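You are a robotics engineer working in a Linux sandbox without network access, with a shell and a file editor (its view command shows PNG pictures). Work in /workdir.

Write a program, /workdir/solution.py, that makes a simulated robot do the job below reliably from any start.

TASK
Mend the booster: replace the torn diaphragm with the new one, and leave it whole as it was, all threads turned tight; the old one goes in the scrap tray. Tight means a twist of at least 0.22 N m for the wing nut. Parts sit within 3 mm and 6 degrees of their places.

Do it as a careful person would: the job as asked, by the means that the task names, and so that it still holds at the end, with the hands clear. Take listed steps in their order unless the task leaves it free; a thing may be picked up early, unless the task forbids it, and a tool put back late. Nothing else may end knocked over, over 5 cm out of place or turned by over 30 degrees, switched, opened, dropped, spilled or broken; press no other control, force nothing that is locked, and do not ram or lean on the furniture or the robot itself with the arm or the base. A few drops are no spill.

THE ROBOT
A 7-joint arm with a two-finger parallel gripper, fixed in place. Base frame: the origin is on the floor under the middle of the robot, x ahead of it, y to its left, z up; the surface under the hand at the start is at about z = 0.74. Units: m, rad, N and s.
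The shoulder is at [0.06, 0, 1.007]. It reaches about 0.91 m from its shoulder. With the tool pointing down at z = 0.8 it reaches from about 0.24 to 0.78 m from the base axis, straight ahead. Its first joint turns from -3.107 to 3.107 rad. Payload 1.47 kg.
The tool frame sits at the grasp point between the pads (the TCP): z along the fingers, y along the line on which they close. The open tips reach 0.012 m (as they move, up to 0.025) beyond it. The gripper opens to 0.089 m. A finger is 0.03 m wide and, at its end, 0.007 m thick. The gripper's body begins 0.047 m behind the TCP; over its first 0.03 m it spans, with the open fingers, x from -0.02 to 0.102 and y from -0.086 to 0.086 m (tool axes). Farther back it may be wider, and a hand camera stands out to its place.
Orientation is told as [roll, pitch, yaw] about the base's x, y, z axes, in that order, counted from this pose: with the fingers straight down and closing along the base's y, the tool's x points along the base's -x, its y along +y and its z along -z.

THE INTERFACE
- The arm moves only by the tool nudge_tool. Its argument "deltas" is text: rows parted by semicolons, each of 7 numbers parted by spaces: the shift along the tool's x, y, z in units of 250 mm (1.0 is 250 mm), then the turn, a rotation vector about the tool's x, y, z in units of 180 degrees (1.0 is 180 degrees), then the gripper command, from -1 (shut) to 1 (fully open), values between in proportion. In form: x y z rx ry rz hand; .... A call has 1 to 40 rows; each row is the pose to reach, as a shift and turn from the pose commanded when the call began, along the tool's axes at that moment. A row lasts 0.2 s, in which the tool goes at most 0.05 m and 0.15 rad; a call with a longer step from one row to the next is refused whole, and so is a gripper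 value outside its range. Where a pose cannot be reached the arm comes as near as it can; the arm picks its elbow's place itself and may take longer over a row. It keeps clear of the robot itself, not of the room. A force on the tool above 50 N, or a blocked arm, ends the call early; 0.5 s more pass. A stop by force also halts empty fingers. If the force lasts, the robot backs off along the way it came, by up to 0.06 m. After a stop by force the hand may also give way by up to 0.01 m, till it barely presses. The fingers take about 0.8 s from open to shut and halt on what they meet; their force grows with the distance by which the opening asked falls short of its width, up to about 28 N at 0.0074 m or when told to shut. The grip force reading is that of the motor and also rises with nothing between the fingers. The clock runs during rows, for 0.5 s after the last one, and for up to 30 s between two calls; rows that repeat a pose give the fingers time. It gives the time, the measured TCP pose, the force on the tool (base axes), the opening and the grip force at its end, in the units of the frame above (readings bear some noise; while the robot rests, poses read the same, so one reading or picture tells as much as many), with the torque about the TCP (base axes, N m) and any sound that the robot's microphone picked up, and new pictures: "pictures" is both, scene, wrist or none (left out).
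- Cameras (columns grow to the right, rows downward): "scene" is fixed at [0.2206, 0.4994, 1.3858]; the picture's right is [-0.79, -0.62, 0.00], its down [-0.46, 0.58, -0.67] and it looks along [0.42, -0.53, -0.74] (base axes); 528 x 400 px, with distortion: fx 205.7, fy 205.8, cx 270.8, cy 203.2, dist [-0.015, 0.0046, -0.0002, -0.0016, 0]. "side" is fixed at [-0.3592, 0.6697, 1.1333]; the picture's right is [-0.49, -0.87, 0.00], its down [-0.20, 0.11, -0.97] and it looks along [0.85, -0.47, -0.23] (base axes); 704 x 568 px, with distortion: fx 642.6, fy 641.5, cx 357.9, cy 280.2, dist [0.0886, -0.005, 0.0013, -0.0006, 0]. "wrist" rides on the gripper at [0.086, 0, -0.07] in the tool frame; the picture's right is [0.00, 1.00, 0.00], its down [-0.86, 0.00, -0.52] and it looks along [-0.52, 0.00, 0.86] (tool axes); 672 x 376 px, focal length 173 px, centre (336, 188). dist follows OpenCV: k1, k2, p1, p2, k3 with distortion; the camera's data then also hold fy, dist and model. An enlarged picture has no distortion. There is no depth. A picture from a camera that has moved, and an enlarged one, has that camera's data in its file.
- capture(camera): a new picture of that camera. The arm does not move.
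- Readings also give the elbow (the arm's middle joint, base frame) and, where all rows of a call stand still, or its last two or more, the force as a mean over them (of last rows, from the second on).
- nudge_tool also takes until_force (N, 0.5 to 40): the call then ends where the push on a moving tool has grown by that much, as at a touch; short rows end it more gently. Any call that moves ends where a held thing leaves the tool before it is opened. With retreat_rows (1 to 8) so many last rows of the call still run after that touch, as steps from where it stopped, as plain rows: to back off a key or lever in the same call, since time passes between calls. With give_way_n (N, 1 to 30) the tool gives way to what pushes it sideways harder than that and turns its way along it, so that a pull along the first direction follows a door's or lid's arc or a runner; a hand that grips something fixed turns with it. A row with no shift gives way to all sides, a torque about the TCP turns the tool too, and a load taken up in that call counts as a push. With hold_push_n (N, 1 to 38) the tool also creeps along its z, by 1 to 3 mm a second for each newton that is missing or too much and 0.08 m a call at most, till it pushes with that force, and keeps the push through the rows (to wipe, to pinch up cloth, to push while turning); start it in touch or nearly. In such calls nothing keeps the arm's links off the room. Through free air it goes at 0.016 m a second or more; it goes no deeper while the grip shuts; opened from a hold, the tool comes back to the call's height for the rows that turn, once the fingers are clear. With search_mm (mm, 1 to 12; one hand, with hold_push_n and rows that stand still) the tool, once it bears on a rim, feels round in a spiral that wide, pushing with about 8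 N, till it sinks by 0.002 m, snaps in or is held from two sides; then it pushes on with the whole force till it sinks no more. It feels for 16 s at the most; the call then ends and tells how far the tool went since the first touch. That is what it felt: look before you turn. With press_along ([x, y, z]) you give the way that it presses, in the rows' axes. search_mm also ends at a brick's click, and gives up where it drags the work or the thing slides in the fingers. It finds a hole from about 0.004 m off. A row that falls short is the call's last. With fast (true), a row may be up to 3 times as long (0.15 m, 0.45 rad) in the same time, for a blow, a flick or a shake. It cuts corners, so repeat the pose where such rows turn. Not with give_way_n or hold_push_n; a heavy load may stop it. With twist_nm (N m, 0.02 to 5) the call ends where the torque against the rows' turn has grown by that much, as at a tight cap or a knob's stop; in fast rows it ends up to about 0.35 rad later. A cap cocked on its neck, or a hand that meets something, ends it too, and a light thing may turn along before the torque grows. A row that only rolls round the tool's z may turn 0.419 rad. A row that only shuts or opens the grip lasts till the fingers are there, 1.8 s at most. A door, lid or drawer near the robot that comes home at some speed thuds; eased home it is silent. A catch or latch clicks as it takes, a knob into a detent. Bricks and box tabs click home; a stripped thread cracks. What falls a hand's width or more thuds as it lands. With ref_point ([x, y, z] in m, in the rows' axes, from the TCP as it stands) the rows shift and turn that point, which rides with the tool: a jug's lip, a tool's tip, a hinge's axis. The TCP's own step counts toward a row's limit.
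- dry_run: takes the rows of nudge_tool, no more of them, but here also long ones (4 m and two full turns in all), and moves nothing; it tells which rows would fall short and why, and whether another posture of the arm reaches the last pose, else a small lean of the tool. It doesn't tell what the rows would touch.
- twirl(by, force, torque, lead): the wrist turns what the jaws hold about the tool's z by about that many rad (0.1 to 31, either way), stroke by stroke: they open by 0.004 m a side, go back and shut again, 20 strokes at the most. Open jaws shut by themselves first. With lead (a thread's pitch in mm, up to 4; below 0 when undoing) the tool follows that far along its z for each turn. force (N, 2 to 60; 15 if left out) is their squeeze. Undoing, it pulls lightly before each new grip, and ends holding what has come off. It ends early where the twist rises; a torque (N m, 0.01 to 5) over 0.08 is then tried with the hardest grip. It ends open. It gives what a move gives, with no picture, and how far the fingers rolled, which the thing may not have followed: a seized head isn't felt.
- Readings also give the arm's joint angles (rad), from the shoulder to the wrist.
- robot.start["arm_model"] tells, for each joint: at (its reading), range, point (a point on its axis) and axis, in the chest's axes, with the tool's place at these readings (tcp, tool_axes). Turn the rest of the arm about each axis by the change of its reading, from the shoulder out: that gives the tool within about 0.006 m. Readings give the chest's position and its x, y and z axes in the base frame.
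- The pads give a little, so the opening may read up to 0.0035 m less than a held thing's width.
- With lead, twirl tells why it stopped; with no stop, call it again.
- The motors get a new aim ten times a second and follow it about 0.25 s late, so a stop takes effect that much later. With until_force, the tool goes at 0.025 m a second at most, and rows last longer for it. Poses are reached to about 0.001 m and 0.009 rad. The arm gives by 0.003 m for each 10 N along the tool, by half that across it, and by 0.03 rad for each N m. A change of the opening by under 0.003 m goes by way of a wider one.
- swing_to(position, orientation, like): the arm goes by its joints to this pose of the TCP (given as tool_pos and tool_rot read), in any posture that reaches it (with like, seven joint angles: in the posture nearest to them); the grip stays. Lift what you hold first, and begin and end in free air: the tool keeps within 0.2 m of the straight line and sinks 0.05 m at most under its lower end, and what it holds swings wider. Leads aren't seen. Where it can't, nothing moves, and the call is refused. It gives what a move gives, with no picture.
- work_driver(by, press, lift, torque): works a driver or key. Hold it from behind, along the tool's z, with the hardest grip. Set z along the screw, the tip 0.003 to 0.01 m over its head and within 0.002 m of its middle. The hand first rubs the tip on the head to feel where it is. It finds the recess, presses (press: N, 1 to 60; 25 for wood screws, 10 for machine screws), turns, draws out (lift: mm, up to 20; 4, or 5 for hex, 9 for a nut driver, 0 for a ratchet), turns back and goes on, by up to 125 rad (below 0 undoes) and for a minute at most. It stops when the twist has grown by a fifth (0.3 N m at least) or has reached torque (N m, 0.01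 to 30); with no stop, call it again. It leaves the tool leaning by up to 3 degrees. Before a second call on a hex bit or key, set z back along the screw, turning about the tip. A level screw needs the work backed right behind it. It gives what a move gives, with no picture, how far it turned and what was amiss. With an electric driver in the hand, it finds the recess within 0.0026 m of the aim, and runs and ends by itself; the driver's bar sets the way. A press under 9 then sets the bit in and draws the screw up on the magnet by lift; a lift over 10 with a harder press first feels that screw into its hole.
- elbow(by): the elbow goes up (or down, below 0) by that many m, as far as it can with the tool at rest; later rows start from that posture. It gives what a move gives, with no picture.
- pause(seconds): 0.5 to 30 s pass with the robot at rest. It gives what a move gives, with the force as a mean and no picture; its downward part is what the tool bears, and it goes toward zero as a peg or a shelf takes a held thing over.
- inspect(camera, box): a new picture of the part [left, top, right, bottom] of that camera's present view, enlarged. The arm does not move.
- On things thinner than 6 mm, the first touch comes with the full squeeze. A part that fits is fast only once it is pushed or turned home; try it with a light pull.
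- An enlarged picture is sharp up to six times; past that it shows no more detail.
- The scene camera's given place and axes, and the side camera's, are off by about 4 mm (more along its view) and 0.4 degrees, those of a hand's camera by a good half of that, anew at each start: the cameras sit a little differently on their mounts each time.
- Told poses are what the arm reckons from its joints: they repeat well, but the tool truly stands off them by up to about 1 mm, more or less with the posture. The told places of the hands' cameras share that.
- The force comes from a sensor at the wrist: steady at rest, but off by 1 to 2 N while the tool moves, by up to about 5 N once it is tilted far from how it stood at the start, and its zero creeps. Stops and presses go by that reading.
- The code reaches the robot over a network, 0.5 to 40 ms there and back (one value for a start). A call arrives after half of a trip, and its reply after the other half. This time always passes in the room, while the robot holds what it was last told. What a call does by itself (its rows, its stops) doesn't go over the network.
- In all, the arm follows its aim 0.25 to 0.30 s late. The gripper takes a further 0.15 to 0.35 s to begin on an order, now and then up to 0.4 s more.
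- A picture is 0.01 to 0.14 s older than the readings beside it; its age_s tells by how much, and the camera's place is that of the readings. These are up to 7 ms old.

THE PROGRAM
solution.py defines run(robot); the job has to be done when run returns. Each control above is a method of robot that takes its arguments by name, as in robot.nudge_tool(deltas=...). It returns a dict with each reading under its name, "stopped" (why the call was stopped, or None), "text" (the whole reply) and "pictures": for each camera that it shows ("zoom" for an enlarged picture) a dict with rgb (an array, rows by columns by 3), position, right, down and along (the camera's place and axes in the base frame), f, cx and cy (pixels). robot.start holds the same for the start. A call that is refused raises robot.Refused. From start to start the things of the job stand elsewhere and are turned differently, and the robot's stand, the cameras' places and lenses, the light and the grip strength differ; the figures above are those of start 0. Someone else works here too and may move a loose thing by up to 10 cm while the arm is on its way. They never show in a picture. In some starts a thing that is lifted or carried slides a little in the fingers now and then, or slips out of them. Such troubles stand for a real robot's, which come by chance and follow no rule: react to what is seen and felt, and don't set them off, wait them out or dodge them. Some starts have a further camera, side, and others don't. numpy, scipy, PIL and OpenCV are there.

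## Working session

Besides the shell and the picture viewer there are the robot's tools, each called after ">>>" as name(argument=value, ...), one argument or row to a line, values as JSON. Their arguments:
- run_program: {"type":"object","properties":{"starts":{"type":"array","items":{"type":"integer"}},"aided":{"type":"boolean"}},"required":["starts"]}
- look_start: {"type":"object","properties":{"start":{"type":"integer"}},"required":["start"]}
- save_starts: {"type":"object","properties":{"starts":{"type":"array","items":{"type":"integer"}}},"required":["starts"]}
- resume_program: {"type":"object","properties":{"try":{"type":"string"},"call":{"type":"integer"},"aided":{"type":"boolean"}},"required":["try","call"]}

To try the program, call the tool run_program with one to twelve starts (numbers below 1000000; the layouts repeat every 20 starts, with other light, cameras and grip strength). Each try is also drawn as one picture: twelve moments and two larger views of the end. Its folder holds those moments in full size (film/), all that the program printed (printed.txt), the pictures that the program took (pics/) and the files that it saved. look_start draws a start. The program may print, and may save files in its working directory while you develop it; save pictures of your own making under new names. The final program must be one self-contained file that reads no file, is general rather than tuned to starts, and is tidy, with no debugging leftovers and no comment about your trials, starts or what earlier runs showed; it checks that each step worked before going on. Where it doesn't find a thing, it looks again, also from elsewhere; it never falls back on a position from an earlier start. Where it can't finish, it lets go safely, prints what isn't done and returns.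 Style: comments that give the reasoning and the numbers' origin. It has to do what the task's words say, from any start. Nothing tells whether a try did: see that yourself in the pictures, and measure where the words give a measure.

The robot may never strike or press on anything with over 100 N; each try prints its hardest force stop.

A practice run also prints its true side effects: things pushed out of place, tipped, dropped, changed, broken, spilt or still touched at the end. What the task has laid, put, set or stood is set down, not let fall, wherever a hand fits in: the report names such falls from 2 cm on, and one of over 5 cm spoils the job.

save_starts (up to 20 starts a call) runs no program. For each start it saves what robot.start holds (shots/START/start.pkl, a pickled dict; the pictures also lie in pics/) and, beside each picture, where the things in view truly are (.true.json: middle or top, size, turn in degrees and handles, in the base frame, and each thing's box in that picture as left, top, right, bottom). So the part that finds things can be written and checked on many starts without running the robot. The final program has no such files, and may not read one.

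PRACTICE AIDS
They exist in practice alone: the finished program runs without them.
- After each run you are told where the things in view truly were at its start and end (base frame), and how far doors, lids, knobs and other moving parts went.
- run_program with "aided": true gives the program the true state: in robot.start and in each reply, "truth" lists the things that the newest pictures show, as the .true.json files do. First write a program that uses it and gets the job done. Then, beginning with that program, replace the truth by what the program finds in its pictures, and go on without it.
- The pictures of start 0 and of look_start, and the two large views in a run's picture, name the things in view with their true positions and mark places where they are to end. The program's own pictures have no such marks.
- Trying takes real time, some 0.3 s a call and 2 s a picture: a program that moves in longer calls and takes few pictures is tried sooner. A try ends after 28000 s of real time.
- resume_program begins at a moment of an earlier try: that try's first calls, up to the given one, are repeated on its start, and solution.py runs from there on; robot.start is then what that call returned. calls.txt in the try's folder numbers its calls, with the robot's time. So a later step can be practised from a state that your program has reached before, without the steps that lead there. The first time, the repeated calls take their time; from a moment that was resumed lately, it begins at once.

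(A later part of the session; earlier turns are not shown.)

```bash
cd /workdir; cat src/d_arm.py
```

```text
# --------------------------------------------------------------------------------------
# The arm.
# --------------------------------------------------------------------------------------

class Trouble(Exception):
    """A step did not work."""


class Short(Trouble):
    """The arm fell short of a pose."""


class Arm:
    """Moves the hand. Rows count from the pose last commanded, so that pose is kept, as aim."""

    SHIFT, TURN, ROLL = 0.04, 0.14, 0.40    # per row, a little under the interface's limits
    TOUCH = 6.0                             # N; the reading is off by up to 2 N in motion
    WRIST_ROOM = 2.6                        # of the last joint's 3.05 rad; wrist_at errs by up to 0.4

    def __init__(self, robot):
        self.robot = robot
        self.note(robot.start)
        self.aim, self.grip = self.pose, OPEN
        self.load = None    # the opening at which a part is being held
        model = robot.start["arm_model"]
        _, shoulder, _, elbow, _, wrist, last = np.array(model["point"])
        self.shoulder = shoulder @ np.array(robot.start["chest axes"]) + robot.start["chest position"]
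        self.length = np.linalg.norm(elbow - shoulder) + np.linalg.norm(wrist - elbow)
        flange = -np.array(model["axis"][6])
        self.wrist_up = abs((wrist - model["tcp"]) @ flange)
        self.wrist_back = np.linalg.norm(np.cross(wrist - last, flange))

    def note(self, reply):
        self.pose = pose(*reply["tool_pos"])
        self.pose[:3, :3] = Rotation.from_euler("xyz", reply["tool_rot"]).as_matrix()
        self.force = np.array(reply.get("mean force") or reply["force"])
        self.twist, self.opening = reply["wrist_torque"][2], reply["opening"]
        self.wrist, self.elbow = reply["joint angles"][6], np.array(reply["elbow"])

    def bearing(self, T):
        return np.arctan2(*(T[:2, 3] - self.shoulder[:2])[::-1])

    def wrist_at(self, T):
        """About where the last joint stands at this pose: at 0 the camera points away from the shoulder."""
        return wrap(self.bearing(T) - yaw_of(level(T)) - np.pi)

    def reaches(self, T):
        flange = apply(T, [0, 0, self.wrist_up]) - self.shoulder
        out = np.linalg.norm(np.cross(flange, T[:3, 2]))
        return (out > 0.22 and np.hypot(out - self.wrist_back, flange @ T[:3, 2]) < self.length - 2 * MM
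                and abs(self.wrist_at(T)) < self.WRIST_ROOM)

    def raise_elbow(self):
        """From move to move the elbow drifts to one side, and would end up jammed against the robot's body."""
        if abs(apply(inv(pose(*self.shoulder, self.bearing(self.pose))), self.elbow)[1]) > 0.09:
            self.note(self.robot.elbow(by=0.3))

    def send(self, rows, **options):
        """Run rows of (pose, opening) in one call; True if nothing stopped it."""
        start, lines, before = self.aim, [], np.zeros(3)
        for T, opening in rows:
            six = unstep(inv(start @ FLIP) @ T @ FLIP)
            angle = np.linalg.norm(six[3:])
            if angle > 2 and six[3:] @ before < 0:    # at half a turn, keep to the way round taken so far
                six[3:] *= 1 - 2 * np.pi / angle
            before = six[3:]
            lines.append(" ".join("%.6f" % v for v in (*six[:3] / 0.25, *six[3:] / np.pi, 2 * opening / OPEN - 1)))
        reply = self.robot.nudge_tool(deltas=";".join(lines), **options)
        self.note(reply)
        self.aim, self.grip = rows[-1]
        if reply["stopped"]:
            # A guarded move is straight up or down, and its aim stays on that line.
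            self.aim = at_height(start, self.pose[2, 3]) if "row's line" in reply["stopped"] else self.pose
        if self.load and self.opening < self.load - 4 * MM:
            self.load = None
            raise Trouble("the part slipped out of the fingers")
        if "out of reach" in reply["text"]:
            self.aim = self.pose
            raise Short("the arm does not reach that far")
        return not reply["stopped"]

    def follow(self, poses, pace=SHIFT, rest=0, **options):
        """Go through the poses in rows of at most pace (m); True if nothing stopped the hand."""
        rows, last = [], self.aim
        for T, longest in zip(poses, np.broadcast_to(pace, len(poses))):
            six = unstep(inv(last) @ T)
            n = int(max(np.linalg.norm(six[:3]) / longest, np.linalg.norm(six[3:]) / self.TURN) + 0.999) or 1
            rows += [(last @ step(six * k / n), self.grip) for k in range(1, n + 1)]
            last = T
        # A row's rotation vector is ambiguous from half a turn on, and 21 rows turn by less than that.
        most = 38 if "until_force" in options else 21
        calls = [rows[k:k + most] for k in range(0, len(rows), most)]
        calls[-1] = calls[-1] + rows[-1:] * rest
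        return all(self.send(call, **options) for call in calls)

    def move(self, *poses):
        """Go through the poses in free air."""
        if not self.follow(poses, rest=1):
            raise Trouble("the hand met something on its way")
        # In free air the hand comes within 1.5 mm of its aim; a larger miss means that the aim was misjudged.
        miss = unstep(inv(self.aim) @ self.pose)
        if np.linalg.norm(miss[:3]) > 2.2 * MM or np.linalg.norm(miss[3:]) > 0.015:
            self.aim = self.pose

    def settle(self, target):
        """Reach a pose as well as the joints allow: they stick, and then move by about 1 mm."""
        self.move(target)
        for _ in range(2):
            miss = unstep(inv(self.pose) @ target)
            if np.linalg.norm(miss[:2]) < 0.7 * MM and np.linalg.norm(miss[3:]) < 0.008:
                break
            self.move(self.aim @ step(0.7 * miss))

    def line(self, target, count=12):
        """Even steps from the aim to the target, turning the way for which the wrist has room."""
        here = self.wrist + wrap(self.wrist_at(self.aim) - self.wrist)
        turn = wrap(self.bearing(target) - self.bearing(self.aim)) - (self.wrist_at(target) - here)
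        lean = unstep(pose(yaw=-turn) @ target @ inv(self.aim)) * [0, 0, 0, 1, 1, 1]
        poses = []
        for share in np.arange(1, count + 1) / count:
            poses.append(pose(yaw=share * turn) @ step(share * lean) @ self.aim)
            poses[-1][:3, 3] = (1 - share) * self.aim[:3, 3] + share * target[:3, 3]
        return poses

    def glide(self, z, force=TOUCH):
        """Go straight up or down to a height, on guard; True if the way was free."""
        return self.follow([at_height(self.aim, z)], pace=5 * MM, until_force=force)

    def touch_down(self, z, beyond=9 * MM):
        """Go down to where a touch is due at height z, the last of it slowly; True if something was touched."""
        near = min(z + 3 * MM, self.aim[2, 3])
        return not self.follow([at_height(self.aim, near), at_height(self.aim, z - beyond)],
                               pace=[4 * MM, 1 * MM], until_force=self.TOUCH)

    def feel_in(self):
        """Have the robot feel for the hole that the held part has just missed; True if the part sank in."""
        down = (self.aim @ FLIP)[:3, :3].T @ [0, 0, -1]
        if not self.send([(self.aim, self.grip)] * 30, hold_push_n=8, search_mm=3.5, press_along=down.tolist()):
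            return True
        self.aim = self.pose
        self.move(raised(self.aim, 8 * MM))
        return False

        """Open or shut the fingers; such a row lasts till they are there."""
        if opening > 0:
            self.load = None
        if abs(opening - self.grip) > 0.5 * MM:
            self.send([(self.aim, min(opening, OPEN))] * 3)

    def rolls(self, start, angle, rise, opening):
        """Rows that turn the hand about its own axis (above 0: anticlockwise from above) as it rises."""
        n = int(abs(angle) / self.ROLL) + 1
        return [(raised(start @ pose(yaw=angle * k / n), rise * k / n), opening) for k in range(1, n + 1)]
```

```bash
cd /workdir; cat src/e_bench.py
```

```text
# --------------------------------------------------------------------------------------
# What stands where.
# --------------------------------------------------------------------------------------

SURE = 0.4       # in a close picture, more of a thing's outline than this lies on edges
CERTAIN = 0.6    # and no chance likeness gets as much as this


class Lie:
    """A way to rest on the bench, given by where "up" then is in the thing's axes (degrees)."""

    def __init__(self, thing, tilt=0, azimuth=0):
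        turn = leaning(-tilt * DEG) @ pose(yaw=-azimuth * DEG)
        self.pose = inv(thing.look.footing(turn)) @ turn if tilt else turn
        self.period = 2 * np.pi if tilt % 180 else thing.period
        self.look = thing.look.seen_from(self.pose)
        if tilt:
            self.look.tints = {}


class Thing:
    """period: the turn after which it looks the same. width, tips: how wide it is where it is
    gripped, across its y, and how high over its underside the fingertips then end (mm).
    askew: other turns (degrees) and shifts along its x (mm) of that grip, for tight corners.
    falls: its other stable lies. handles: where it can be gripped then, as a point (mm) and an axis."""

    def __init__(self, name, shape, period, width=0, tips=0, askew=(), falls=(), handles=(), look=None):
        self.name, self.shape, self.look, self.period = name, shape, look or shape, period
        self.width, self.tips, self.askew, self.handles = width * MM, tips * MM, askew, handles
        self.lies = [Lie(self)] + [Lie(self, *fall) for fall in falls]
        self.pose = None
        self.seat = None    # its place on the pump

    def grasp(self, turn=0.0, shift=0.0):
        """The hand's pose in the thing's axes."""
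        return pose(shift, 0, self.tips + tip_reach(self.width), turn)

    def fallen(self):
        return tilt_of(self.pose) > 35 * DEG

    def on_pump(self):
        return self.seat is not None and gap(self.pose, self.seat) < 6 * MM and not self.fallen()

    def seated(self):
        """Whether it sits in its place, well within the task's 3 mm and 6 degrees."""
        return np.linalg.norm((self.pose - self.seat)[:3, 3]) < 2.8 * MM and tilt_of(self.pose) < 4 * DEG


class Bench:
    """A map of the bench round the pump: where bare wood was seen, and where something else."""

    CELL, COLUMNS, ROWS = 6 * MM, 151, 111

    def __init__(self, pump, shoulder):
        self.origin = pump @ pose(-self.CELL * (self.COLUMNS // 2), -self.CELL * (self.ROWS // 2))
        self.cells = apply(self.origin, grid(range(self.ROWS), range(self.COLUMNS), [0])[:, [1, 0, 2]] * self.CELL)
        self.near = np.linalg.norm(self.cells - pump[:3, 3], axis=1) < 0.2
        self.ahead = np.sign(apply(inv(pump), shoulder)[1])    # the way along the pump's y to the robot
        self.front = self.ahead * apply(inv(pump), self.cells)[:, 1] > 0.1
        self.looks, self.oddness = np.zeros((2, len(self.cells)))
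        self.bare, self.taken = np.zeros((2, len(self.cells)), bool)
        self.top = np.ones(len(self.cells), bool)

    def note(self, view, blockers):
        far = np.linalg.norm(self.cells - view.camera[:3, 3], axis=1)
        seen = far < 0.55
        seen[seen] = view.free_sight(self.cells[seen], blockers)
        if (seen & self.near).sum() < 300:
            return
        # Most of what lies near the pump is bench. Its hue, unlike its brightness, outlasts shadows.
        hue = np.diff(np.log(sample(view.smooth, view.project(self.cells)[:, None])[:, 0] + 5), axis=1)
        wood = np.median(hue[seen & self.near], axis=0)
        # Grey things have an oddness of 2. The grain's streaks differ most in their share of blue.
        oddness = (np.abs(hue / wood - 1) * [2, 1]).max(1).clip(0, 2.5)
        weight = seen / far ** 2
        self.looks, self.oddness = self.looks + weight, self.oddness + weight * oddness
        odd = self.as_image(self.oddness > 1.1 * self.looks)
        self.bare = (self.looks > 0) & (cv2.morphologyEx(odd, cv2.MORPH_OPEN, np.ones((3, 3))).ravel() == 0)
        # Holes in the bare wood as small as the pump's foot belong to the bench's top.
        framed = np.pad(self.as_image(self.bare), 14)
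        self.top = cv2.morphologyEx(framed, cv2.MORPH_CLOSE, np.ones((27, 27)))[14:-14, 14:-14].ravel() > 0
        # Only what is wide can be tall, and what shows on the robot's side is the floor beyond the edge.
        self.taken = (cv2.morphologyEx(odd, cv2.MORPH_OPEN, np.ones((5, 5))).ravel() > 0) & ~self.front

    def as_image(self, mask):
        return mask.reshape(self.ROWS, self.COLUMNS).astype(np.uint8)

    def read(self, image, points):
        return sample(image, apply(inv(self.origin), points)[:, None, :2] / self.CELL)[:, 0]

    def depth_in(self, mask, points):
        """How far inside the marked cells each point lies, seen from above."""
        return self.read(cv2.distanceTransform(self.as_image(mask), cv2.DIST_L2, 3) * self.CELL, points)

    def covers(self, points):
        return self.read(self.as_image(self.top), points) > 0

    def headroom(self, points, things):
        """How far the points stay from unknown things, taken to rise as steeply as the leaflet (1.4 in 1)."""
        unknown = self.taken.copy()
        for thing in things:
            unknown &= np.hypot(*(self.cells - thing.pose[:3, 3])[:, :2].T) > thing.shape.radius + 15 * MM
        depth = self.depth_in(unknown, points) - self.depth_in(~unknown, points)
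        return np.maximum((points[:, 2] - self.origin[2, 3]) / 1.4 - depth, -depth).min()


def distance(shape, T, other, U):
    """About how far apart two shapes are; below 0 where they overlap."""
    apart = gap(T, U) - sum(np.hypot(*(V[:2, :3] @ s.corners.T)).max() for s, V in ((shape, T), (other, U)))
    if apart > 0.03:
        return apart
    return min(other.distance(apply(inv(U) @ T, shape.points)).min(),
               shape.distance(apply(inv(T) @ U, other.points)).min())


class Scene:
    """Finds things with the hand camera, and takes the hand among them."""

    def __init__(self, robot):
        self.robot, self.arm = robot, Arm(robot)
        self.picture = robot.start["pictures"]["wrist"]
        camera = pose(*self.picture["position"])
        camera[:3, :3] = Rotation.from_matrix(np.array([self.picture[k] for k in ("right", "down", "along")]).T).as_matrix()
        self.mount = inv(self.arm.pose) @ camera
        # The gripper's grey body fills the bottom of every picture and tells the colour cast.
        grey = np.median(self.picture["rgb"][335:370, 230:440], axis=(0, 1))
        self.white = grey / grey.mean()

        # The fingertips end about 2 mm over whatever the part rests on, or over the head's dome.
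        self.body = Thing("pump", BODY, np.pi)
        self.tray = Thing("scrap tray", TRAY, np.pi, look=TRAY_OUTLINE)
        x, y, z = np.eye(3)
        disc = dict(falls=[(180, 0), (90, 0)], handles=[((0, 0, 12), z)])
        self.old = Thing("torn diaphragm", OLD_DIAPHRAGM, 120 * DEG, 52, 9, **disc)
        self.new = Thing("new diaphragm", NEW_DIAPHRAGM, 120 * DEG, 52, 9, **disc)
        self.plate = Thing("valve plate", PLATE, np.pi, 52, 2, grid((-40, -20, 20, 40), [0]),
                           [(180, 0), (90, 70), (90, 110)], [((0, 0, 7), z)])
        self.head = Thing("pump head", HEAD, 2 * np.pi, 28, 24, grid((30, 60, 90, 120, 150), [0]),
                          [(180, 0), (132, 42), (132, 138)], [((0, 37, 9.7), y), ((0, -37, 9.7), y), ((0, 0, 27), z)])
        self.bar = Thing("clamp bar", BAR, np.pi, 20, 2, grid([0], (-36, -18, 18, 36)), [(90, 90)])
        self.nuts = [Thing(name + " wing nut", NUT, np.pi, 14.4, 2.5, (), [(180, 0), (92, 72), (92, 108), (116, 90)],
                           [((0, 0, 16), z), ((0, 0, 5), z)]) for name in ("first", "second")]
        self.things = [self.body, self.tray, self.old, self.new, self.plate, self.head, self.bar, *self.nuts]
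        self.held = None       # the thing in the hand
        self.in_hand = None    # its pose in the hand's axes
        self.bench = None
        self.wary = False      # after trouble, a fair likeness at the expected place is not enough

    # ---- moving ----

    def standing(self, *but):
        return [t for t in self.things if t.pose is not None and t is not self.held and t not in but]

    def level_of(self, height_mm=0):
        return self.body.pose[2, 3] + height_mm * MM

    def clearance(self, hand, opening, *but):
        """How far the hand, coming straight down to this pose, stays from everything but those things."""
        shape, others = hand_shape(round(opening / MM), True), self.standing(*but)
        return min(self.bench.headroom(apply(hand, shape.points), self.standing()),
                   *(distance(shape, raised(hand, up), t.shape, t.pose) for t in others for up in (0, 0.03, 0.06)))

    def hang(self, hand):
        """How far the fingertips or the held part reach below the TCP."""
        points = hand_shape(0, False).corners
        if self.held:
            points = np.vstack([points, apply(self.in_hand, self.held.shape.corners)])
        return -(points @ hand[2, :3]).min()

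    def aloft(self, hand):
        """The pose, raised if need be to where the hand is free to move about.

        That is 15 mm over the nuts near the pump, and lower where knuckles and camera clear it."""
        free = np.interp(gap(hand, self.body.pose), [0.125, 0.21], [183, 60])
        return at_height(hand, max(hand[2, 3], self.level_of(free) + self.hang(hand)))

    def travel(self, target, opening=None):
        """Go up, across and down, each in a call of its own lest the lagging arm cut the corners."""
        arm = self.arm
        if gap(arm.aim, target) > 12 * MM or np.linalg.norm(unstep(inv(arm.aim) @ target)[3:]) > 0.2:
            if self.aloft(arm.aim)[2, 3] > arm.aim[2, 3] + MM:
                arm.move(self.aloft(arm.aim))
            if opening is not None:
                arm.grip = opening
            arm.raise_elbow()
            arm.move(*map(self.aloft, arm.line(self.aloft(target))))
            arm.raise_elbow()
        if opening is not None:
            arm.set_grip(opening)
        if np.abs(arm.aim - target).max() > 0.2 * MM:
            arm.move(target)

    def come_up(self):
        """Go straight up till the hand is free to move about, and stand it upright there."""
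        self.arm.move(self.aloft(self.arm.aim))
        if tilt_of(self.arm.aim) > 10 * DEG:
            self.arm.move(self.aloft(level(self.arm.aim)))

    def handy_yaws(self, place):
        """The two yaws at which the jaws close across the line of the studs, the easier for the wrist first."""
        yaws = yaw_of(self.body.pose) + np.array([0, np.pi])
        return sorted(yaws, key=lambda yaw: abs(self.arm.wrist_at(pose(*place[:3], yaw))))

    # ---- seeing ----

    def view(self, picture):
        return View(picture, self.arm.pose, self.arm.opening, self.mount, self.white)

    def wide_view(self):
        return self.view(self.robot.capture(camera="wrist")["pictures"]["wrist"])

    def close_view(self, shape, T, margin):
        """An enlarged picture of a shape and what lies within margin of it."""
        points = apply(T, shape.corners[:, None] + margin * np.vstack([np.eye(3), -np.eye(3)])).reshape(-1, 3)
        points = apply(inv(self.arm.pose @ self.mount), points)
        at = self.picture["f"] * points[:, :2] / np.maximum(points[:, 2:], 0.01) + [self.picture["cx"], self.picture["cy"]]
        size = np.array(self.picture["rgb"].shape[1::-1])
        low, high = np.clip([at.min(0), at.max(0)], 0, size)
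        half = size * np.clip(((high - low) / size).max(), 0.2, 1) / 2    # enlarged five times at most
        middle = np.clip((low + high) / 2, half, size - half)
        box = [int(v) for v in np.r_[middle - half, middle + half]]
        return self.view(self.robot.inspect(camera="wrist", box=box)["pictures"]["zoom"])

    def blockers(self, *but):
        placed = [(t.shape, t.pose) for t in self.standing(*but)]
        if self.held and self.held not in but:
            placed.append((self.held.shape, self.arm.pose @ self.in_hand))
        return placed

    def around(self, thing, T):
        """The things that may hide this one at T."""
        return [(shape, U) for shape, U in self.blockers(thing) if gap(T, U) < 0.16]

    def measure(self, thing, T, slack, least=SURE):
        """Look from here for the thing within slack of T; if it is there, note its pose."""
        view = self.close_view(thing.shape, T, max(slack[:3]) + 3 * MM)
        T, support = view.locate(thing.look, T, slack, self.around(thing, T))
        if support > least:
            thing.pose = T
        return support > least

    def go_over(self, thing, T, turn=0.0):
        """Take the hand to where its camera has a good view of the thing; True if the arm gets there."""
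        top = apply(T, thing.shape.corners)[:, 2].max()
        place = np.r_[T[:2, 3], top + 0.04 + self.hang(np.eye(4))]
        hand = self.aloft(pose(*place, self.handy_yaws(place)[0] + turn))
        # What lies at the end of the arm's reach is looked at from a little nearer.
        inward = np.r_[self.arm.shoulder[:2] - place[:2], 0]
        for share in np.arange(0, 0.2, 0.02):
            if self.arm.reaches(pose(*share * inward) @ hand):
                with contextlib.suppress(Short):
                    self.travel(pose(*share * inward) @ hand, None if self.held else OPEN)
                    return True
        return False

    def vantages(self):
        """Wide pictures: from here, then from above the pump, before it and to either side."""
        yield self.wide_view()
        for x, y in ((0, 0.04), (0.17, 0.1), (-0.17, 0.1)):
            place = apply(self.body.pose, [x, self.bench.ahead * y, 0.23])
            for yaw in self.handy_yaws(place):
                if self.arm.reaches(pose(*place, yaw)):
                    with contextlib.suppress(Short):
                        self.travel(pose(*place, yaw), None if self.held else OPEN)
                    yield self.wide_view()

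    def plausible(self, thing, T):
        """Whether the thing can be there: over its seat, or else clear of the other things."""
        if thing.seat is not None and gap(T, thing.seat) < 12 * MM and T[2, 3] > thing.seat[2, 3] - 4 * MM:
            return True
        return all(self.tray in (t, thing) or distance(thing.shape, T, t.shape, t.pose) > -6 * MM
                   and np.linalg.norm((T - t.pose)[:3, 3]) > 12 * MM for t in self.standing(thing))

    def sightings(self, thing, view, lies):
        """Where the thing seems to lie in a wide picture, the likeliest place first."""
        pitch, found = min(0.15 * thing.shape.radius, 8 * MM), []
        places = self.body.pose @ step(grid(span(0.42, pitch), span(0.28, pitch), [0], [0], [0], [0]))
        places = places[self.bench.covers(places[:, :3, 3])]
        for t in self.standing(thing, self.tray, self.body):
            places = places[np.linalg.norm(places[:, :3, 3] - t.pose[:3, 3], axis=1) > 0.5 * t.shape.radius]
        for lie in lies:
            turns = step(grid([0], [0], [0], [0], [0], np.arange(0, lie.period - 0.01, 15 * DEG)))
            for T in view.candidates(lie.look, (places[:, None] @ turns).reshape(-1, 4, 4), pitch, 5):
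                T, support = view.locate(lie.look, T, [pitch, pitch, 0, 0, 0, 10 * DEG], tries=2)
                if support > SURE and self.plausible(thing, T @ lie.pose):
                    found.append((T, support))
        return sorted(found, key=score, reverse=True)

    def guesses(self, thing):
        """Where to look closely for a lost thing: places, each with its slack and the lies to try."""
        anyhow = [12 * MM, 12 * MM, 0, 0, 0, np.pi]
        if thing.pose is not None:
            foot = thing.shape.footing(thing.pose)
            yield at_height(foot, self.level_of()) if foot[2, 3] < self.level_of(3) else foot, anyhow, thing.lies
        if thing.seat is not None and (thing.pose is None or gap(thing.pose, thing.seat) < 0.08):
            # What falls from the fingers over its seat can land on it, or stick anywhere on the way down.
            yield raised(thing.seat, 6.5 * MM * (thing in (self.old, self.new))), anyhow, thing.lies
            spin = 3 * DEG if thing in (self.plate, self.head, self.bar) else np.pi
            for z in np.arange(thing.seat[2, 3] + 8 * MM, self.level_of(STUD_TOP + 10), 20 * MM):
                yield at_height(thing.seat, z), [5 * MM, 5 * MM, 10 * MM, 10 * DEG, 14 * DEG, spin], thing.lies[:1]
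        sighted = (T for view in self.vantages() for lies in (thing.lies[:1], thing.lies[1:])
                   for T, _ in self.sightings(thing, view, lies)[:3])
        for T in apart(sighted, 8 * MM):
            yield T, anyhow, thing.lies

    def recognise(self, thing, place, slack, lies):
        """Look closely at a place for the thing in any of those lies; gives its pose and how well that fits."""
        if not self.go_over(thing, place):
            return place, 0.0
        views, around, found = [self.close_view(thing.shape, place, 20 * MM)], self.around(thing, place), []

        def judged(lie, T, support, *_):
            # A small piece of an outline fits almost anywhere.
            seen = min(view.share_seen(lie.look, T, around) for view in views)
            return T, support * min(seen / 0.6, 1) * self.plausible(thing, T @ lie.pose), lie

        for lie in lies:
            found.append(judged(lie, *views[0].locate(lie.look, place, np.minimum(slack, lie.period / 2), around)))
            if found[0][1] > CERTAIN or thing is self.tray:
                return found[0][:2]
        T, support, lie = max(found, key=score)
        if support < CERTAIN:    # it may lie on the pump's foot or in the tray, or lean on something
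            leant = views[0].locate(lie.look, T, [10 * MM, 10 * MM, 7 * MM, 14 * DEG, 14 * DEG, 15 * DEG], around)
            T, support, _ = max(found + [judged(lie, *leant)], key=score)
        # One picture tells little about depth and tilt, so a second one from another side has to agree.
        if support < SURE or not any(self.go_over(thing, T @ lie.pose, turn * DEG) for turn in (90, -90)):
            return T @ lie.pose, 0.0
        views.append(self.close_view(thing.shape, T @ lie.pose, 10 * MM))
        near = [5 * MM] * 3 + [7 * DEG] * 3
        T, support, _ = max((judged(lie, *fit(lie.look, views, U, near, 3 * MM, around))
                             for U in (T, views[1].locate(lie.look, T, near, around)[0])), key=score)
        return T @ lie.pose, support

    def find(self, thing):
        """Measure where the thing is now: where it was last seen, or else anywhere about the pump."""
        last, best = thing.pose, (None, SURE)
        if last is not None and not thing.fallen() and self.plausible(thing, last) and self.go_over(thing, last):
            spin = 3 * DEG if thing in (self.plate, self.head, self.bar) else thing.period / 2
            slack = [3 * MM, 3 * MM, 0, 0, 0, spin] if thing.on_pump() else [8 * MM, 8 * MM, 0, 0, 0, 15 * DEG]
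            if self.measure(thing, last, slack, CERTAIN if self.wary else SURE):
                best = thing.pose, 1.0
        for guess in self.guesses(thing) if best[1] < CERTAIN else ():
            best = max(best, self.recognise(thing, *guess), key=score)
            if best[1] > CERTAIN:
                break
        thing.pose = best[0]
        if thing.pose is None:
            raise Trouble("the %s is nowhere to be seen" % thing.name)
        if last is not None and not thing.fallen():
            # Of the turns that look alike, it most likely has the one nearest to its last.
            change = yaw_of(level(thing.pose)) - yaw_of(level(last))
            thing.pose = thing.pose @ pose(yaw=wrap(change, thing.period) - change)

    # ---- the first look round ----

    def spot_pump(self):
        """Find the pump roughly: in the first picture, or else from places along an arc before the robot."""
        arm, surface = self.arm, 0.74    # the task gives the bench's height roughly
        anywhere = step(grid(np.arange(0, 0.85, 0.008), span(0.8, 0.008), [surface], [0], [0], span(82.5, 15)[1:] * DEG))
        view = self.view(self.picture)
        for bearing in (0.0, 0.8, -0.8, None):
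            found = [view.locate(WHOLE_PUMP, T, [12 * MM, 12 * MM, 0, 0, 0, 15 * DEG])
                     for T in view.candidates(WHOLE_PUMP, anywhere, 0.008, 4)]
            yield from (T for T, support in sorted(found, key=score, reverse=True)[:2] if support > SURE)
            if bearing is not None:
                place = arm.shoulder[:2] + 0.38 * np.array([np.cos(bearing), np.sin(bearing)])
                arm.move(at_height(arm.aim, surface + 0.38))
                arm.move(*arm.line(pose(*place, surface + 0.38, bearing - 2.0)))
                view = self.wide_view()

    def calibrate(self, rough):
        """Measure the pump and the camera's mount, which is some mm off; gives wide pictures on the way.

        An error of the mount turns with the hand and the pump does not, so opposite views part the two."""
        arm, close, wide, found = self.arm, [], [], []
        self.body.pose = rough
        easy, other = self.handy_yaws(rough[:3, 3])
        across = arm.bearing(rough) - np.pi
        for yaw, ahead in ((other, 0), (across, 0), (easy, 0.07), (easy, 0)):
            hand = pose(*rough[:2, 3], self.level_of(225), yaw) @ pose(ahead)
            if not arm.reaches(hand):
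                continue
            self.travel(hand, OPEN)
            view = self.close_view(WHOLE_PUMP, rough, 8 * MM)
            T, support = view.locate(WHOLE_PUMP, rough, [12 * MM, 12 * MM, 8 * MM, 0, 0, 4 * DEG])
            if support > SURE:
                close.append(view)
                found.append(T)
            elif not close:
                return None
            if not ahead:
                wide.append(self.wide_view())
        if len(close) < 3:
            return None
        # The pump as seen = the pump, less the mount's error; heights stay mixed up till the touch below.
        equations = np.vstack([np.c_[np.eye(3), -view.hand[:3, :2]] for view in close])
        answer = np.linalg.lstsq(equations, np.concatenate([T[:3, 3] for T in found]), rcond=None)[0]
        pump, self.mount = pose(*answer[:3], yaw_of(found[-1])), pose(*answer[3:]) @ self.mount

        # The shut fingers, turned to pass between the nuts, feel the bar's height.
        self.body.pose = pump
        bar_top = self.level_of(SEATS["nut"]) + tip_reach(0)
        yaw = min(yaw_of(pump) + np.array([-0.5, 0.5]) * np.pi, key=lambda y: abs(arm.wrist_at(pose(*pump[:3, 3], y))))
        self.travel(pose(*pump[:2, 3], bar_top + 0.04, yaw), 0.0)
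        if not arm.touch_down(bar_top + 6 * MM, beyond=16 * MM):
            return None
        lift = arm.pose[2, 3] - bar_top
        pump, self.mount = raised(pump, lift), raised(self.mount, lift)
        arm.move(raised(arm.aim, 0.05))

        for view in close + wide:
            view.camera = view.hand @ self.mount
        self.body.pose, support, correction = fit(WHOLE_PUMP, close, pump, [2 * MM, 2 * MM, 0, 0, 0, DEG], 1.5 * MM,
                                                  mount_slack=[2 * MM] * 3 + [0.3 * DEG] * 3)
        self.mount = self.mount @ correction
        for view in close + wide:
            view.camera = view.hand @ self.mount
        # The pump's y is to point along the head's red barb.
        heads = np.array([self.body.pose @ pose(z=SEATS["head"] * MM, yaw=yaw) for yaw in (0, np.pi)])
        self.body.pose = self.body.pose @ pose(yaw=np.pi * sum(v.tint_match(HEAD, heads) for v in close).argmax())
        return wide if support > SURE else None

    def survey(self):
        """Find the pump, the tray and the new diaphragm, and map the bench."""
        told_mount = self.mount
        for rough in self.spot_pump():
            self.mount = told_mount
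            views = self.calibrate(rough)
            if views:
                break
        else:
            self.body.pose = None
            raise Trouble("the pump is nowhere to be seen")
        for thing, seat in ((self.old, "diaphragm"), (self.plate, "plate"), (self.head, "head"), (self.bar, "bar")):
            thing.pose = thing.seat = self.body.pose @ pose(z=SEATS[seat] * MM)
        for nut, side in zip(self.nuts, (-1, 1)):
            nut.pose = nut.seat = self.body.pose @ pose(side * STUD * MM, 0, SEATS["nut"] * MM)
        self.bench = Bench(self.body.pose, self.arm.shoulder)
        for thing in (self.tray, self.new):
            found = [f for view in views for f in self.sightings(thing, view, thing.lies[:1])]
            if found:
                thing.pose = max(found, key=score)[0]
            else:
                self.find(thing)
        self.new.seat = self.old.seat
        for view in views:
            self.bench.note(view, self.blockers())
```

```bash
cd /workdir; sed -n 1,300p src/f_job.py
```

```text
# --------------------------------------------------------------------------------------
# The job.
# --------------------------------------------------------------------------------------

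PITCH = 1.0 * MM         # of the studs' thread
THREAD_TOP = 152.1       # a nut slides down the stud's plain tip to this height (mm), and takes the thread there
NUT_ROOM = 46 * MM       # the opening at which the fingers turn past the wings, which span 36 mm
TIGHT = 0.33             # N m: the task's 0.22, 0.03 that even a running nut takes, and twice the readings' scatter
PAD = 15.5 * MM          # half a finger's width
LEANS = np.arange(-38, 81, 2) * DEG    # at -38 degrees the camera is 8 mm over the fingertips


class Job(Scene):

    # ---- taking things ----

    def best_grasp(self, thing):
        """The grasp with the most room and the least turning: the hand's pose in the thing's axes,
        the opening to come down with, and whether the thing can be put in place from that grasp."""
        arm, options = self.arm, []
        easy = self.handy_yaws(thing.pose[:3, 3])[0]
        plain = [(turn, 0, True) for turn in range(0, 180, 15 if thing in (self.old, self.new) else 180)]
        for (turn, shift, proper), flip in itertools.product(plain + [(*g, False) for g in thing.askew], (0, 180)):
            grasp = thing.grasp((turn + flip) * DEG, shift * MM)
            hand = level(thing.pose) @ grasp
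            if arm.reaches(hand):
                cost = abs(wrap(yaw_of(hand) - easy)) + 10 * (not proper)
                if thing is self.new:    # between the studs the palm has most room when it stands across their line
                    cost += 3 * abs(wrap(turn * DEG, 60 * DEG))
                options += [(cost + extra, grasp, thing.width + spare * MM, proper) for spare, extra in ((20, 0), (9, 1))]
        most, best = -MM, None
        for _, grasp, opening, proper in sorted(options, key=lambda option: option[0]):
            if most > (MM if thing.on_pump() or not proper else 6 * MM):
                break
            room = self.clearance(level(thing.pose) @ grasp, opening, thing)
            if room > most + MM:
                most, best = room, (grasp, opening, proper)
        if best is None:
            raise Trouble("the hand has no room to take the %s" % thing.name)
        return best

    def shut_on(self, thing):
        self.arm.set_grip(0)
        if abs(self.arm.opening - thing.width) > 3 * MM:
            raise Trouble("the fingers missed the %s" % thing.name)

    def pick_up(self, thing):
        """Grip the upright thing and lift it clear; True if it can be put in place from that grip."""
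        arm = self.arm
        grasp, opening, proper = self.best_grasp(thing)
        self.travel(self.aloft(level(thing.pose) @ grasp), opening)
        # A last look, from close by: it is the most exact, and someone may have moved the thing meanwhile.
        for _ in range(2):
            seen = thing.pose
            arm.settle(raised(level(seen) @ grasp, thing.shape.corners[:, 2].max() - thing.tips + 8 * MM))
            if not self.measure(thing, seen, [4 * MM, 4 * MM, 0, 0, 0, 6 * DEG]):
                raise Trouble("the %s is no longer where it was" % thing.name)
            if gap(seen, thing.pose) < 1.5 * MM:
                break
        if not arm.glide((level(thing.pose) @ grasp)[2, 3]):
            raise Trouble("the fingers met something beside the %s" % thing.name)
        self.shut_on(thing)
        if thing in self.nuts and thing.on_pump():
            self.unscrew(thing)
        self.lift(thing)
        self.in_hand[1, 3] = 0    # the jaws have centred the thing between them
        return proper

    def lift(self, thing):
        arm = self.arm
        self.held, arm.load, self.in_hand = thing, arm.opening, inv(arm.pose) @ thing.pose
        if not arm.glide(self.free_height(thing), force=12):
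            raise Trouble("the %s is caught" % thing.name)

    def take(self, thing):
        """Get a proper grip on the thing. If it has fallen over or lies in a tight corner, it is first set right."""
        for _ in range(6):
            self.find(thing)
            if not thing.fallen():
                if self.pick_up(thing):
                    return
                self.park(thing)
            elif self.pick_up_fallen(thing):
                self.turn_over(thing)
            elif abs(tilt_of(thing.pose) - np.pi / 2) < 20 * DEG and thing not in self.nuts:
                self.push_over(thing)
            else:
                break
        raise Trouble("the hand gets no proper grip on the %s" % thing.name)

    def free_height(self, thing):
        """How high the hand must go for the held thing to be off the studs, or just off the bench."""
        if gap(thing.pose, self.body.pose) < 0.05:
            return self.level_of(STUD_TOP + 8) + self.hang(self.arm.aim)
        return self.arm.aim[2, 3] + 10 * MM

    def check_hold(self):
        """Measure how the held thing lies in the hand. It can slide along the pads and swivel between them."""
        thing, arm = self.held, self.arm
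        view = self.close_view(thing.shape, arm.pose @ self.in_hand, 10 * MM)
        near = [(shape, T) for shape, T in self.blockers(thing) if gap(T, arm.pose) < 0.1]
        # The search runs in the hand's axes, about the middle of the pads' hold.
        pads = pose(z=4 * MM - tip_reach(thing.width))
        in_pads = inv(pads) @ self.in_hand
        shape = thing.shape.seen_from(in_pads)
        # A nut turns till its wings meet the pads; what is held by a round side turns freely.
        spin = (1 if thing is self.bar else 22 if thing in self.nuts else 18) * DEG
        T, support = view.locate(shape, arm.pose @ pads, [13 * MM, 0.8 * MM, 10 * MM, 0, 25 * DEG, spin], near, tries=8)
        if support < 0.3:
            raise Trouble("the %s lies oddly in the fingers" % thing.name)
        self.in_hand = inv(arm.pose) @ T @ in_pads

    # ---- putting things ----

    def release(self, spare=9 * MM):
        """Open a little, so as to push nothing aside, and go straight up."""
        thing, arm = self.held, self.arm
        thing.pose = arm.pose @ self.in_hand
        self.held = None
        arm.set_grip(arm.load + spare)
        self.come_up()

    def set_down(self, target):
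        """Lower the held thing onto a surface, and let go once that is felt."""
        arm = self.arm
        self.check_hold()
        hand = target @ inv(self.in_hand)
        # If the thing has slid up between the pads, the fingertips touch first.
        hand = raised(hand, max(0, target[2, 3] - hand_shape(round(arm.load / MM), False).lowest(hand)))
        self.travel(raised(hand, 25 * MM + max(0, self.level_of(12) - target[2, 3])))
        touched = arm.touch_down(hand[2, 3], beyond=12 * MM)
        if not touched or arm.pose[2, 3] > hand[2, 3] + 8 * MM:
            arm.move(self.aloft(arm.aim))
            return False
        self.release()
        return True

    def spots(self):
        """Points of the bench beside and before the pump, the nearest first."""
        spots = grid(span(0.32, 0.02), self.bench.ahead * np.arange(-0.04, 0.145, 0.02), [0])
        return apply(self.body.pose, sorted(spots, key=np.linalg.norm))

    def has_room(self, thing, T, room):
        """Whether the bench is bare round the thing at T; room is 1 for a comfortable margin."""
        return (self.bench.depth_in(self.bench.bare, apply(T, thing.shape.points)).min() > 15 * MM * room
                and all(distance(thing.shape, T, t.shape, t.pose) > 30 * MM * room for t in self.standing()))

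    def free_places(self, thing):
        """Bare places on the bench for the held thing: roomy ones first, and of those the nearest to the pump."""
        arm = self.arm
        for room, spot in itertools.product((1, 0.5, 0.2), self.spots()):
            for yaw in self.handy_yaws(spot):
                target = pose(*spot, yaw + self.yaw_in_hand())
                hand = target @ inv(self.in_hand)
                again = pose(*spot, yaw) @ thing.grasp()
                if (all(map(arm.reaches, (hand, self.aloft(hand), again))) and self.has_room(thing, target, room)
                        and all(self.clearance(T, thing.width + 20 * MM) > 12 * MM * room for T in (hand, again))):
                    yield target
                    break

    def yaw_in_hand(self):
        """Of the turns of the held thing that its plain grip allows, the one nearest to its present turn."""
        yaw = yaw_of(level(self.in_hand))
        return yaw if self.held in (self.old, self.new) else yaw - wrap(yaw, np.pi)

    def park(self, thing):
        """Set the held thing down on the bench."""
        if tilt_of(self.in_hand) > 35 * DEG:
            return self.turn_over(thing)
        for target in itertools.islice(apart(self.free_places(thing)), 3):
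            with contextlib.suppress(Short):
                self.travel(self.aloft(target @ inv(self.in_hand)))
                if self.set_down(target):
                    thing.pose = target
                    return
        raise Trouble("there is no free place for the %s" % thing.name)

    def take_off(self, thing):
        if thing not in self.nuts:
            self.bench.note(self.wide_view(), self.blockers())
        self.take(thing)
        self.park(thing)
        self.find(thing)

    def in_tray(self):
        inside = apply(inv(self.tray.pose), self.old.pose[:3, 3])
        return (np.abs(inside) < np.array([42, 27, 8]) * MM).all()

    def scrap(self, thing):
        """Lay the torn diaphragm in the tray, near its middle, the jaws closing the way that has most room."""
        arm = self.arm
        self.take(thing)
        self.find(self.tray)
        options = []
        for x, y, turn in grid((0, -15 * MM, 15 * MM), (0, -12 * MM, 12 * MM), np.arange(8) * np.pi / 4):
            target = self.tray.pose @ pose(x, y, TRAY_FLOOR, turn + yaw_of(level(self.in_hand)))
            hand = target @ inv(self.in_hand)
            if arm.reaches(hand) and arm.reaches(self.aloft(hand)):
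                options.append((np.hypot(x, y) + 0.01 * abs(arm.wrist_at(hand) - arm.wrist), target, hand))
        for _, target, hand in sorted(options, key=lambda option: option[0]):
            if self.clearance(hand, thing.width + 9 * MM) > 3 * MM:
                self.travel(self.aloft(hand))
                if self.set_down(target):
                    thing.pose = target
                    self.find(thing)
                    if self.measure(self.tray, self.tray.pose, [8 * MM, 8 * MM, 0, 0, 0, 8 * DEG]) and self.in_tray():
                        return
                break
        raise Trouble("the torn diaphragm did not get into the tray")

    def seat_pose(self, thing):
        """The thing's place, turned, if its symmetry allows, as suits the hand that holds it."""
        arm = self.arm
        if thing in self.nuts:
            # Screwing starts with the wrist a quarter turn before its middle.
            return pose(*thing.seat[:3, 3], arm.bearing(thing.seat) - np.pi / 2 + yaw_of(level(self.in_hand)))
        turns = np.arange(3) * thing.period if thing is self.new else [0]
        options = [thing.seat @ pose(yaw=turn) for turn in turns]
        return min(options, key=lambda T: abs(wrap(yaw_of(level(T @ inv(self.in_hand))) - yaw_of(thing.seat), np.pi))
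                   + 5 * (not arm.reaches(T @ inv(self.in_hand))))

    def insert(self, thing, entry_mm, seat_mm):
        """Lower the held thing past the height where it must find its way in, down to where it comes to rest."""
        arm = self.arm

        def hand_for(height_mm):
            return at_height(self.seat_pose(thing), self.level_of(height_mm)) @ inv(self.in_hand)

        def hover(height_mm):
            """Aim, and aim again as long as a look shows that the thing has shifted in the fingers."""
            for _ in range(4):
                before = self.in_hand
                arm.settle(hand_for(height_mm))
                self.check_hold()
                if np.abs(apply(self.in_hand - before, thing.shape.corners))[:, :2].max() < 0.8 * MM:
                    break

        self.travel(self.aloft(hand_for(STUD_TOP + 8)))
        for attempt in range(4):
            self.check_hold()
            if self.clearance(hand_for(seat_mm), thing.width + 9 * MM) < -MM:
                break
            if entry_mm < STUD_TOP - 20:
                arm.settle(hand_for(STUD_TOP + 8))
                if not arm.glide(hand_for(entry_mm + 8)[2, 3]):
                    break
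            hover(entry_mm + 8)
            rest, entry = hand_for(seat_mm)[2, 3], hand_for(entry_mm)[2, 3]
            touched = arm.touch_down(entry, beyond=5 * MM)
            if not touched and seat_mm < entry_mm - 15:
                # With one hole on its stud and the other beside it the part tips, and soon it would jam.
                self.check_hold()
                if tilt_of(arm.pose @ self.in_hand) > 4 * DEG:
                    arm.glide(hand_for(STUD_TOP + 8)[2, 3], force=15)
                    continue
            touched = touched or arm.touch_down(rest)
            if touched and arm.pose[2, 3] > rest + 2.5 * MM:
                touched = arm.touch_down(arm.pose[2, 3] - 2 * MM, beyond=5 * MM) or arm.touch_down(rest)
            # A first miss may be due to a late slide, which a new look tells better than groping does.
            if touched and arm.pose[2, 3] > rest + 2.5 * MM and attempt:
                touched = arm.feel_in()
            if touched and arm.pose[2, 3] < rest + 2.5 * MM:
                return
            arm.glide(hand_for(STUD_TOP + 8)[2, 3], force=15)
        raise Trouble("the %s did not go in" % thing.name)

    def put_on(self, thing):
        """Put the new diaphragm into its recess, or a part onto the studs."""
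        self.take(thing)
        seat_mm = (thing.seat[2, 3] - self.level_of()) / MM
        self.insert(thing, seat_mm + 6.5 if thing is self.new else STUD_TOP, seat_mm)
        self.release()
        self.go_over(thing, thing.seat)
        if not (self.measure(thing, thing.pose, [3 * MM, 3 * MM, 3 * MM, 2 * DEG, 2 * DEG, 5 * DEG]) and thing.seated()):
            raise Trouble("the %s does not sit right" % thing.name)

    # ---- things that have fallen over ----
    # The hand grips such a thing while it leans one way, and sets it down while it leans the
    # other way. That turns it by some 107 degrees, and from there it tips onto its underside.

    def pinches(self, thing):
        """The grips on a fallen thing with the jaws closing level: the hand's pose, the width, and how far
        inside the pads' edges the handle lies."""
        T = thing.pose
        points, floor = apply(T, thing.shape.points), thing.shape.lowest(T)
        for (point, axis), lean, x in itertools.product(thing.handles, np.linspace(0, LEANS[0], 4), span(10, 5) * MM):
            at, along = apply(T, np.multiply(point, MM)), T[:3, :3] @ axis
            yaws = yaw_of(T) + span(180, 15)[1:] * DEG if abs(along[2]) > 0.97 else np.arctan2(along[1], along[0]) + [0, np.pi]
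            for yaw in yaws:
                # Leaning pads reach down with a corner only, which is to stay 1.5 mm off the bench.
                tips = pose(*at, yaw) @ leaning(lean) @ pose(x, 0, -7 * MM)
                tips = at_height(tips, max(tips[2, 3], floor + 1.5 * MM - PAD * np.sin(lean)))
                inside = apply(inv(tips), np.vstack([at, points]))
                depth = np.minimum(PAD - np.abs(inside[:, 0]), inside[:, 2])
                # The pads must cover the handle and meet it at opposite places, the same if they are 1.5 mm off.
                sure, maybe = inside[depth > 1.5 * MM], inside[depth > -1.5 * MM]
                if depth[0] > 2.5 * MM and np.ptp(maybe[:, 1]) < np.ptp(sure[:, 1]) + 1.5 * MM:
                    left, right = (sure[np.abs(sure[:, 1] - y) < 0.5 * MM].mean(0) for y in (sure[:, 1].min(), sure[:, 1].max()))
                    width = right[1] - left[1]
                    if 8 * MM < width < 60 * MM and np.linalg.norm((right - left)[::2]) < 0.4 * width:
```

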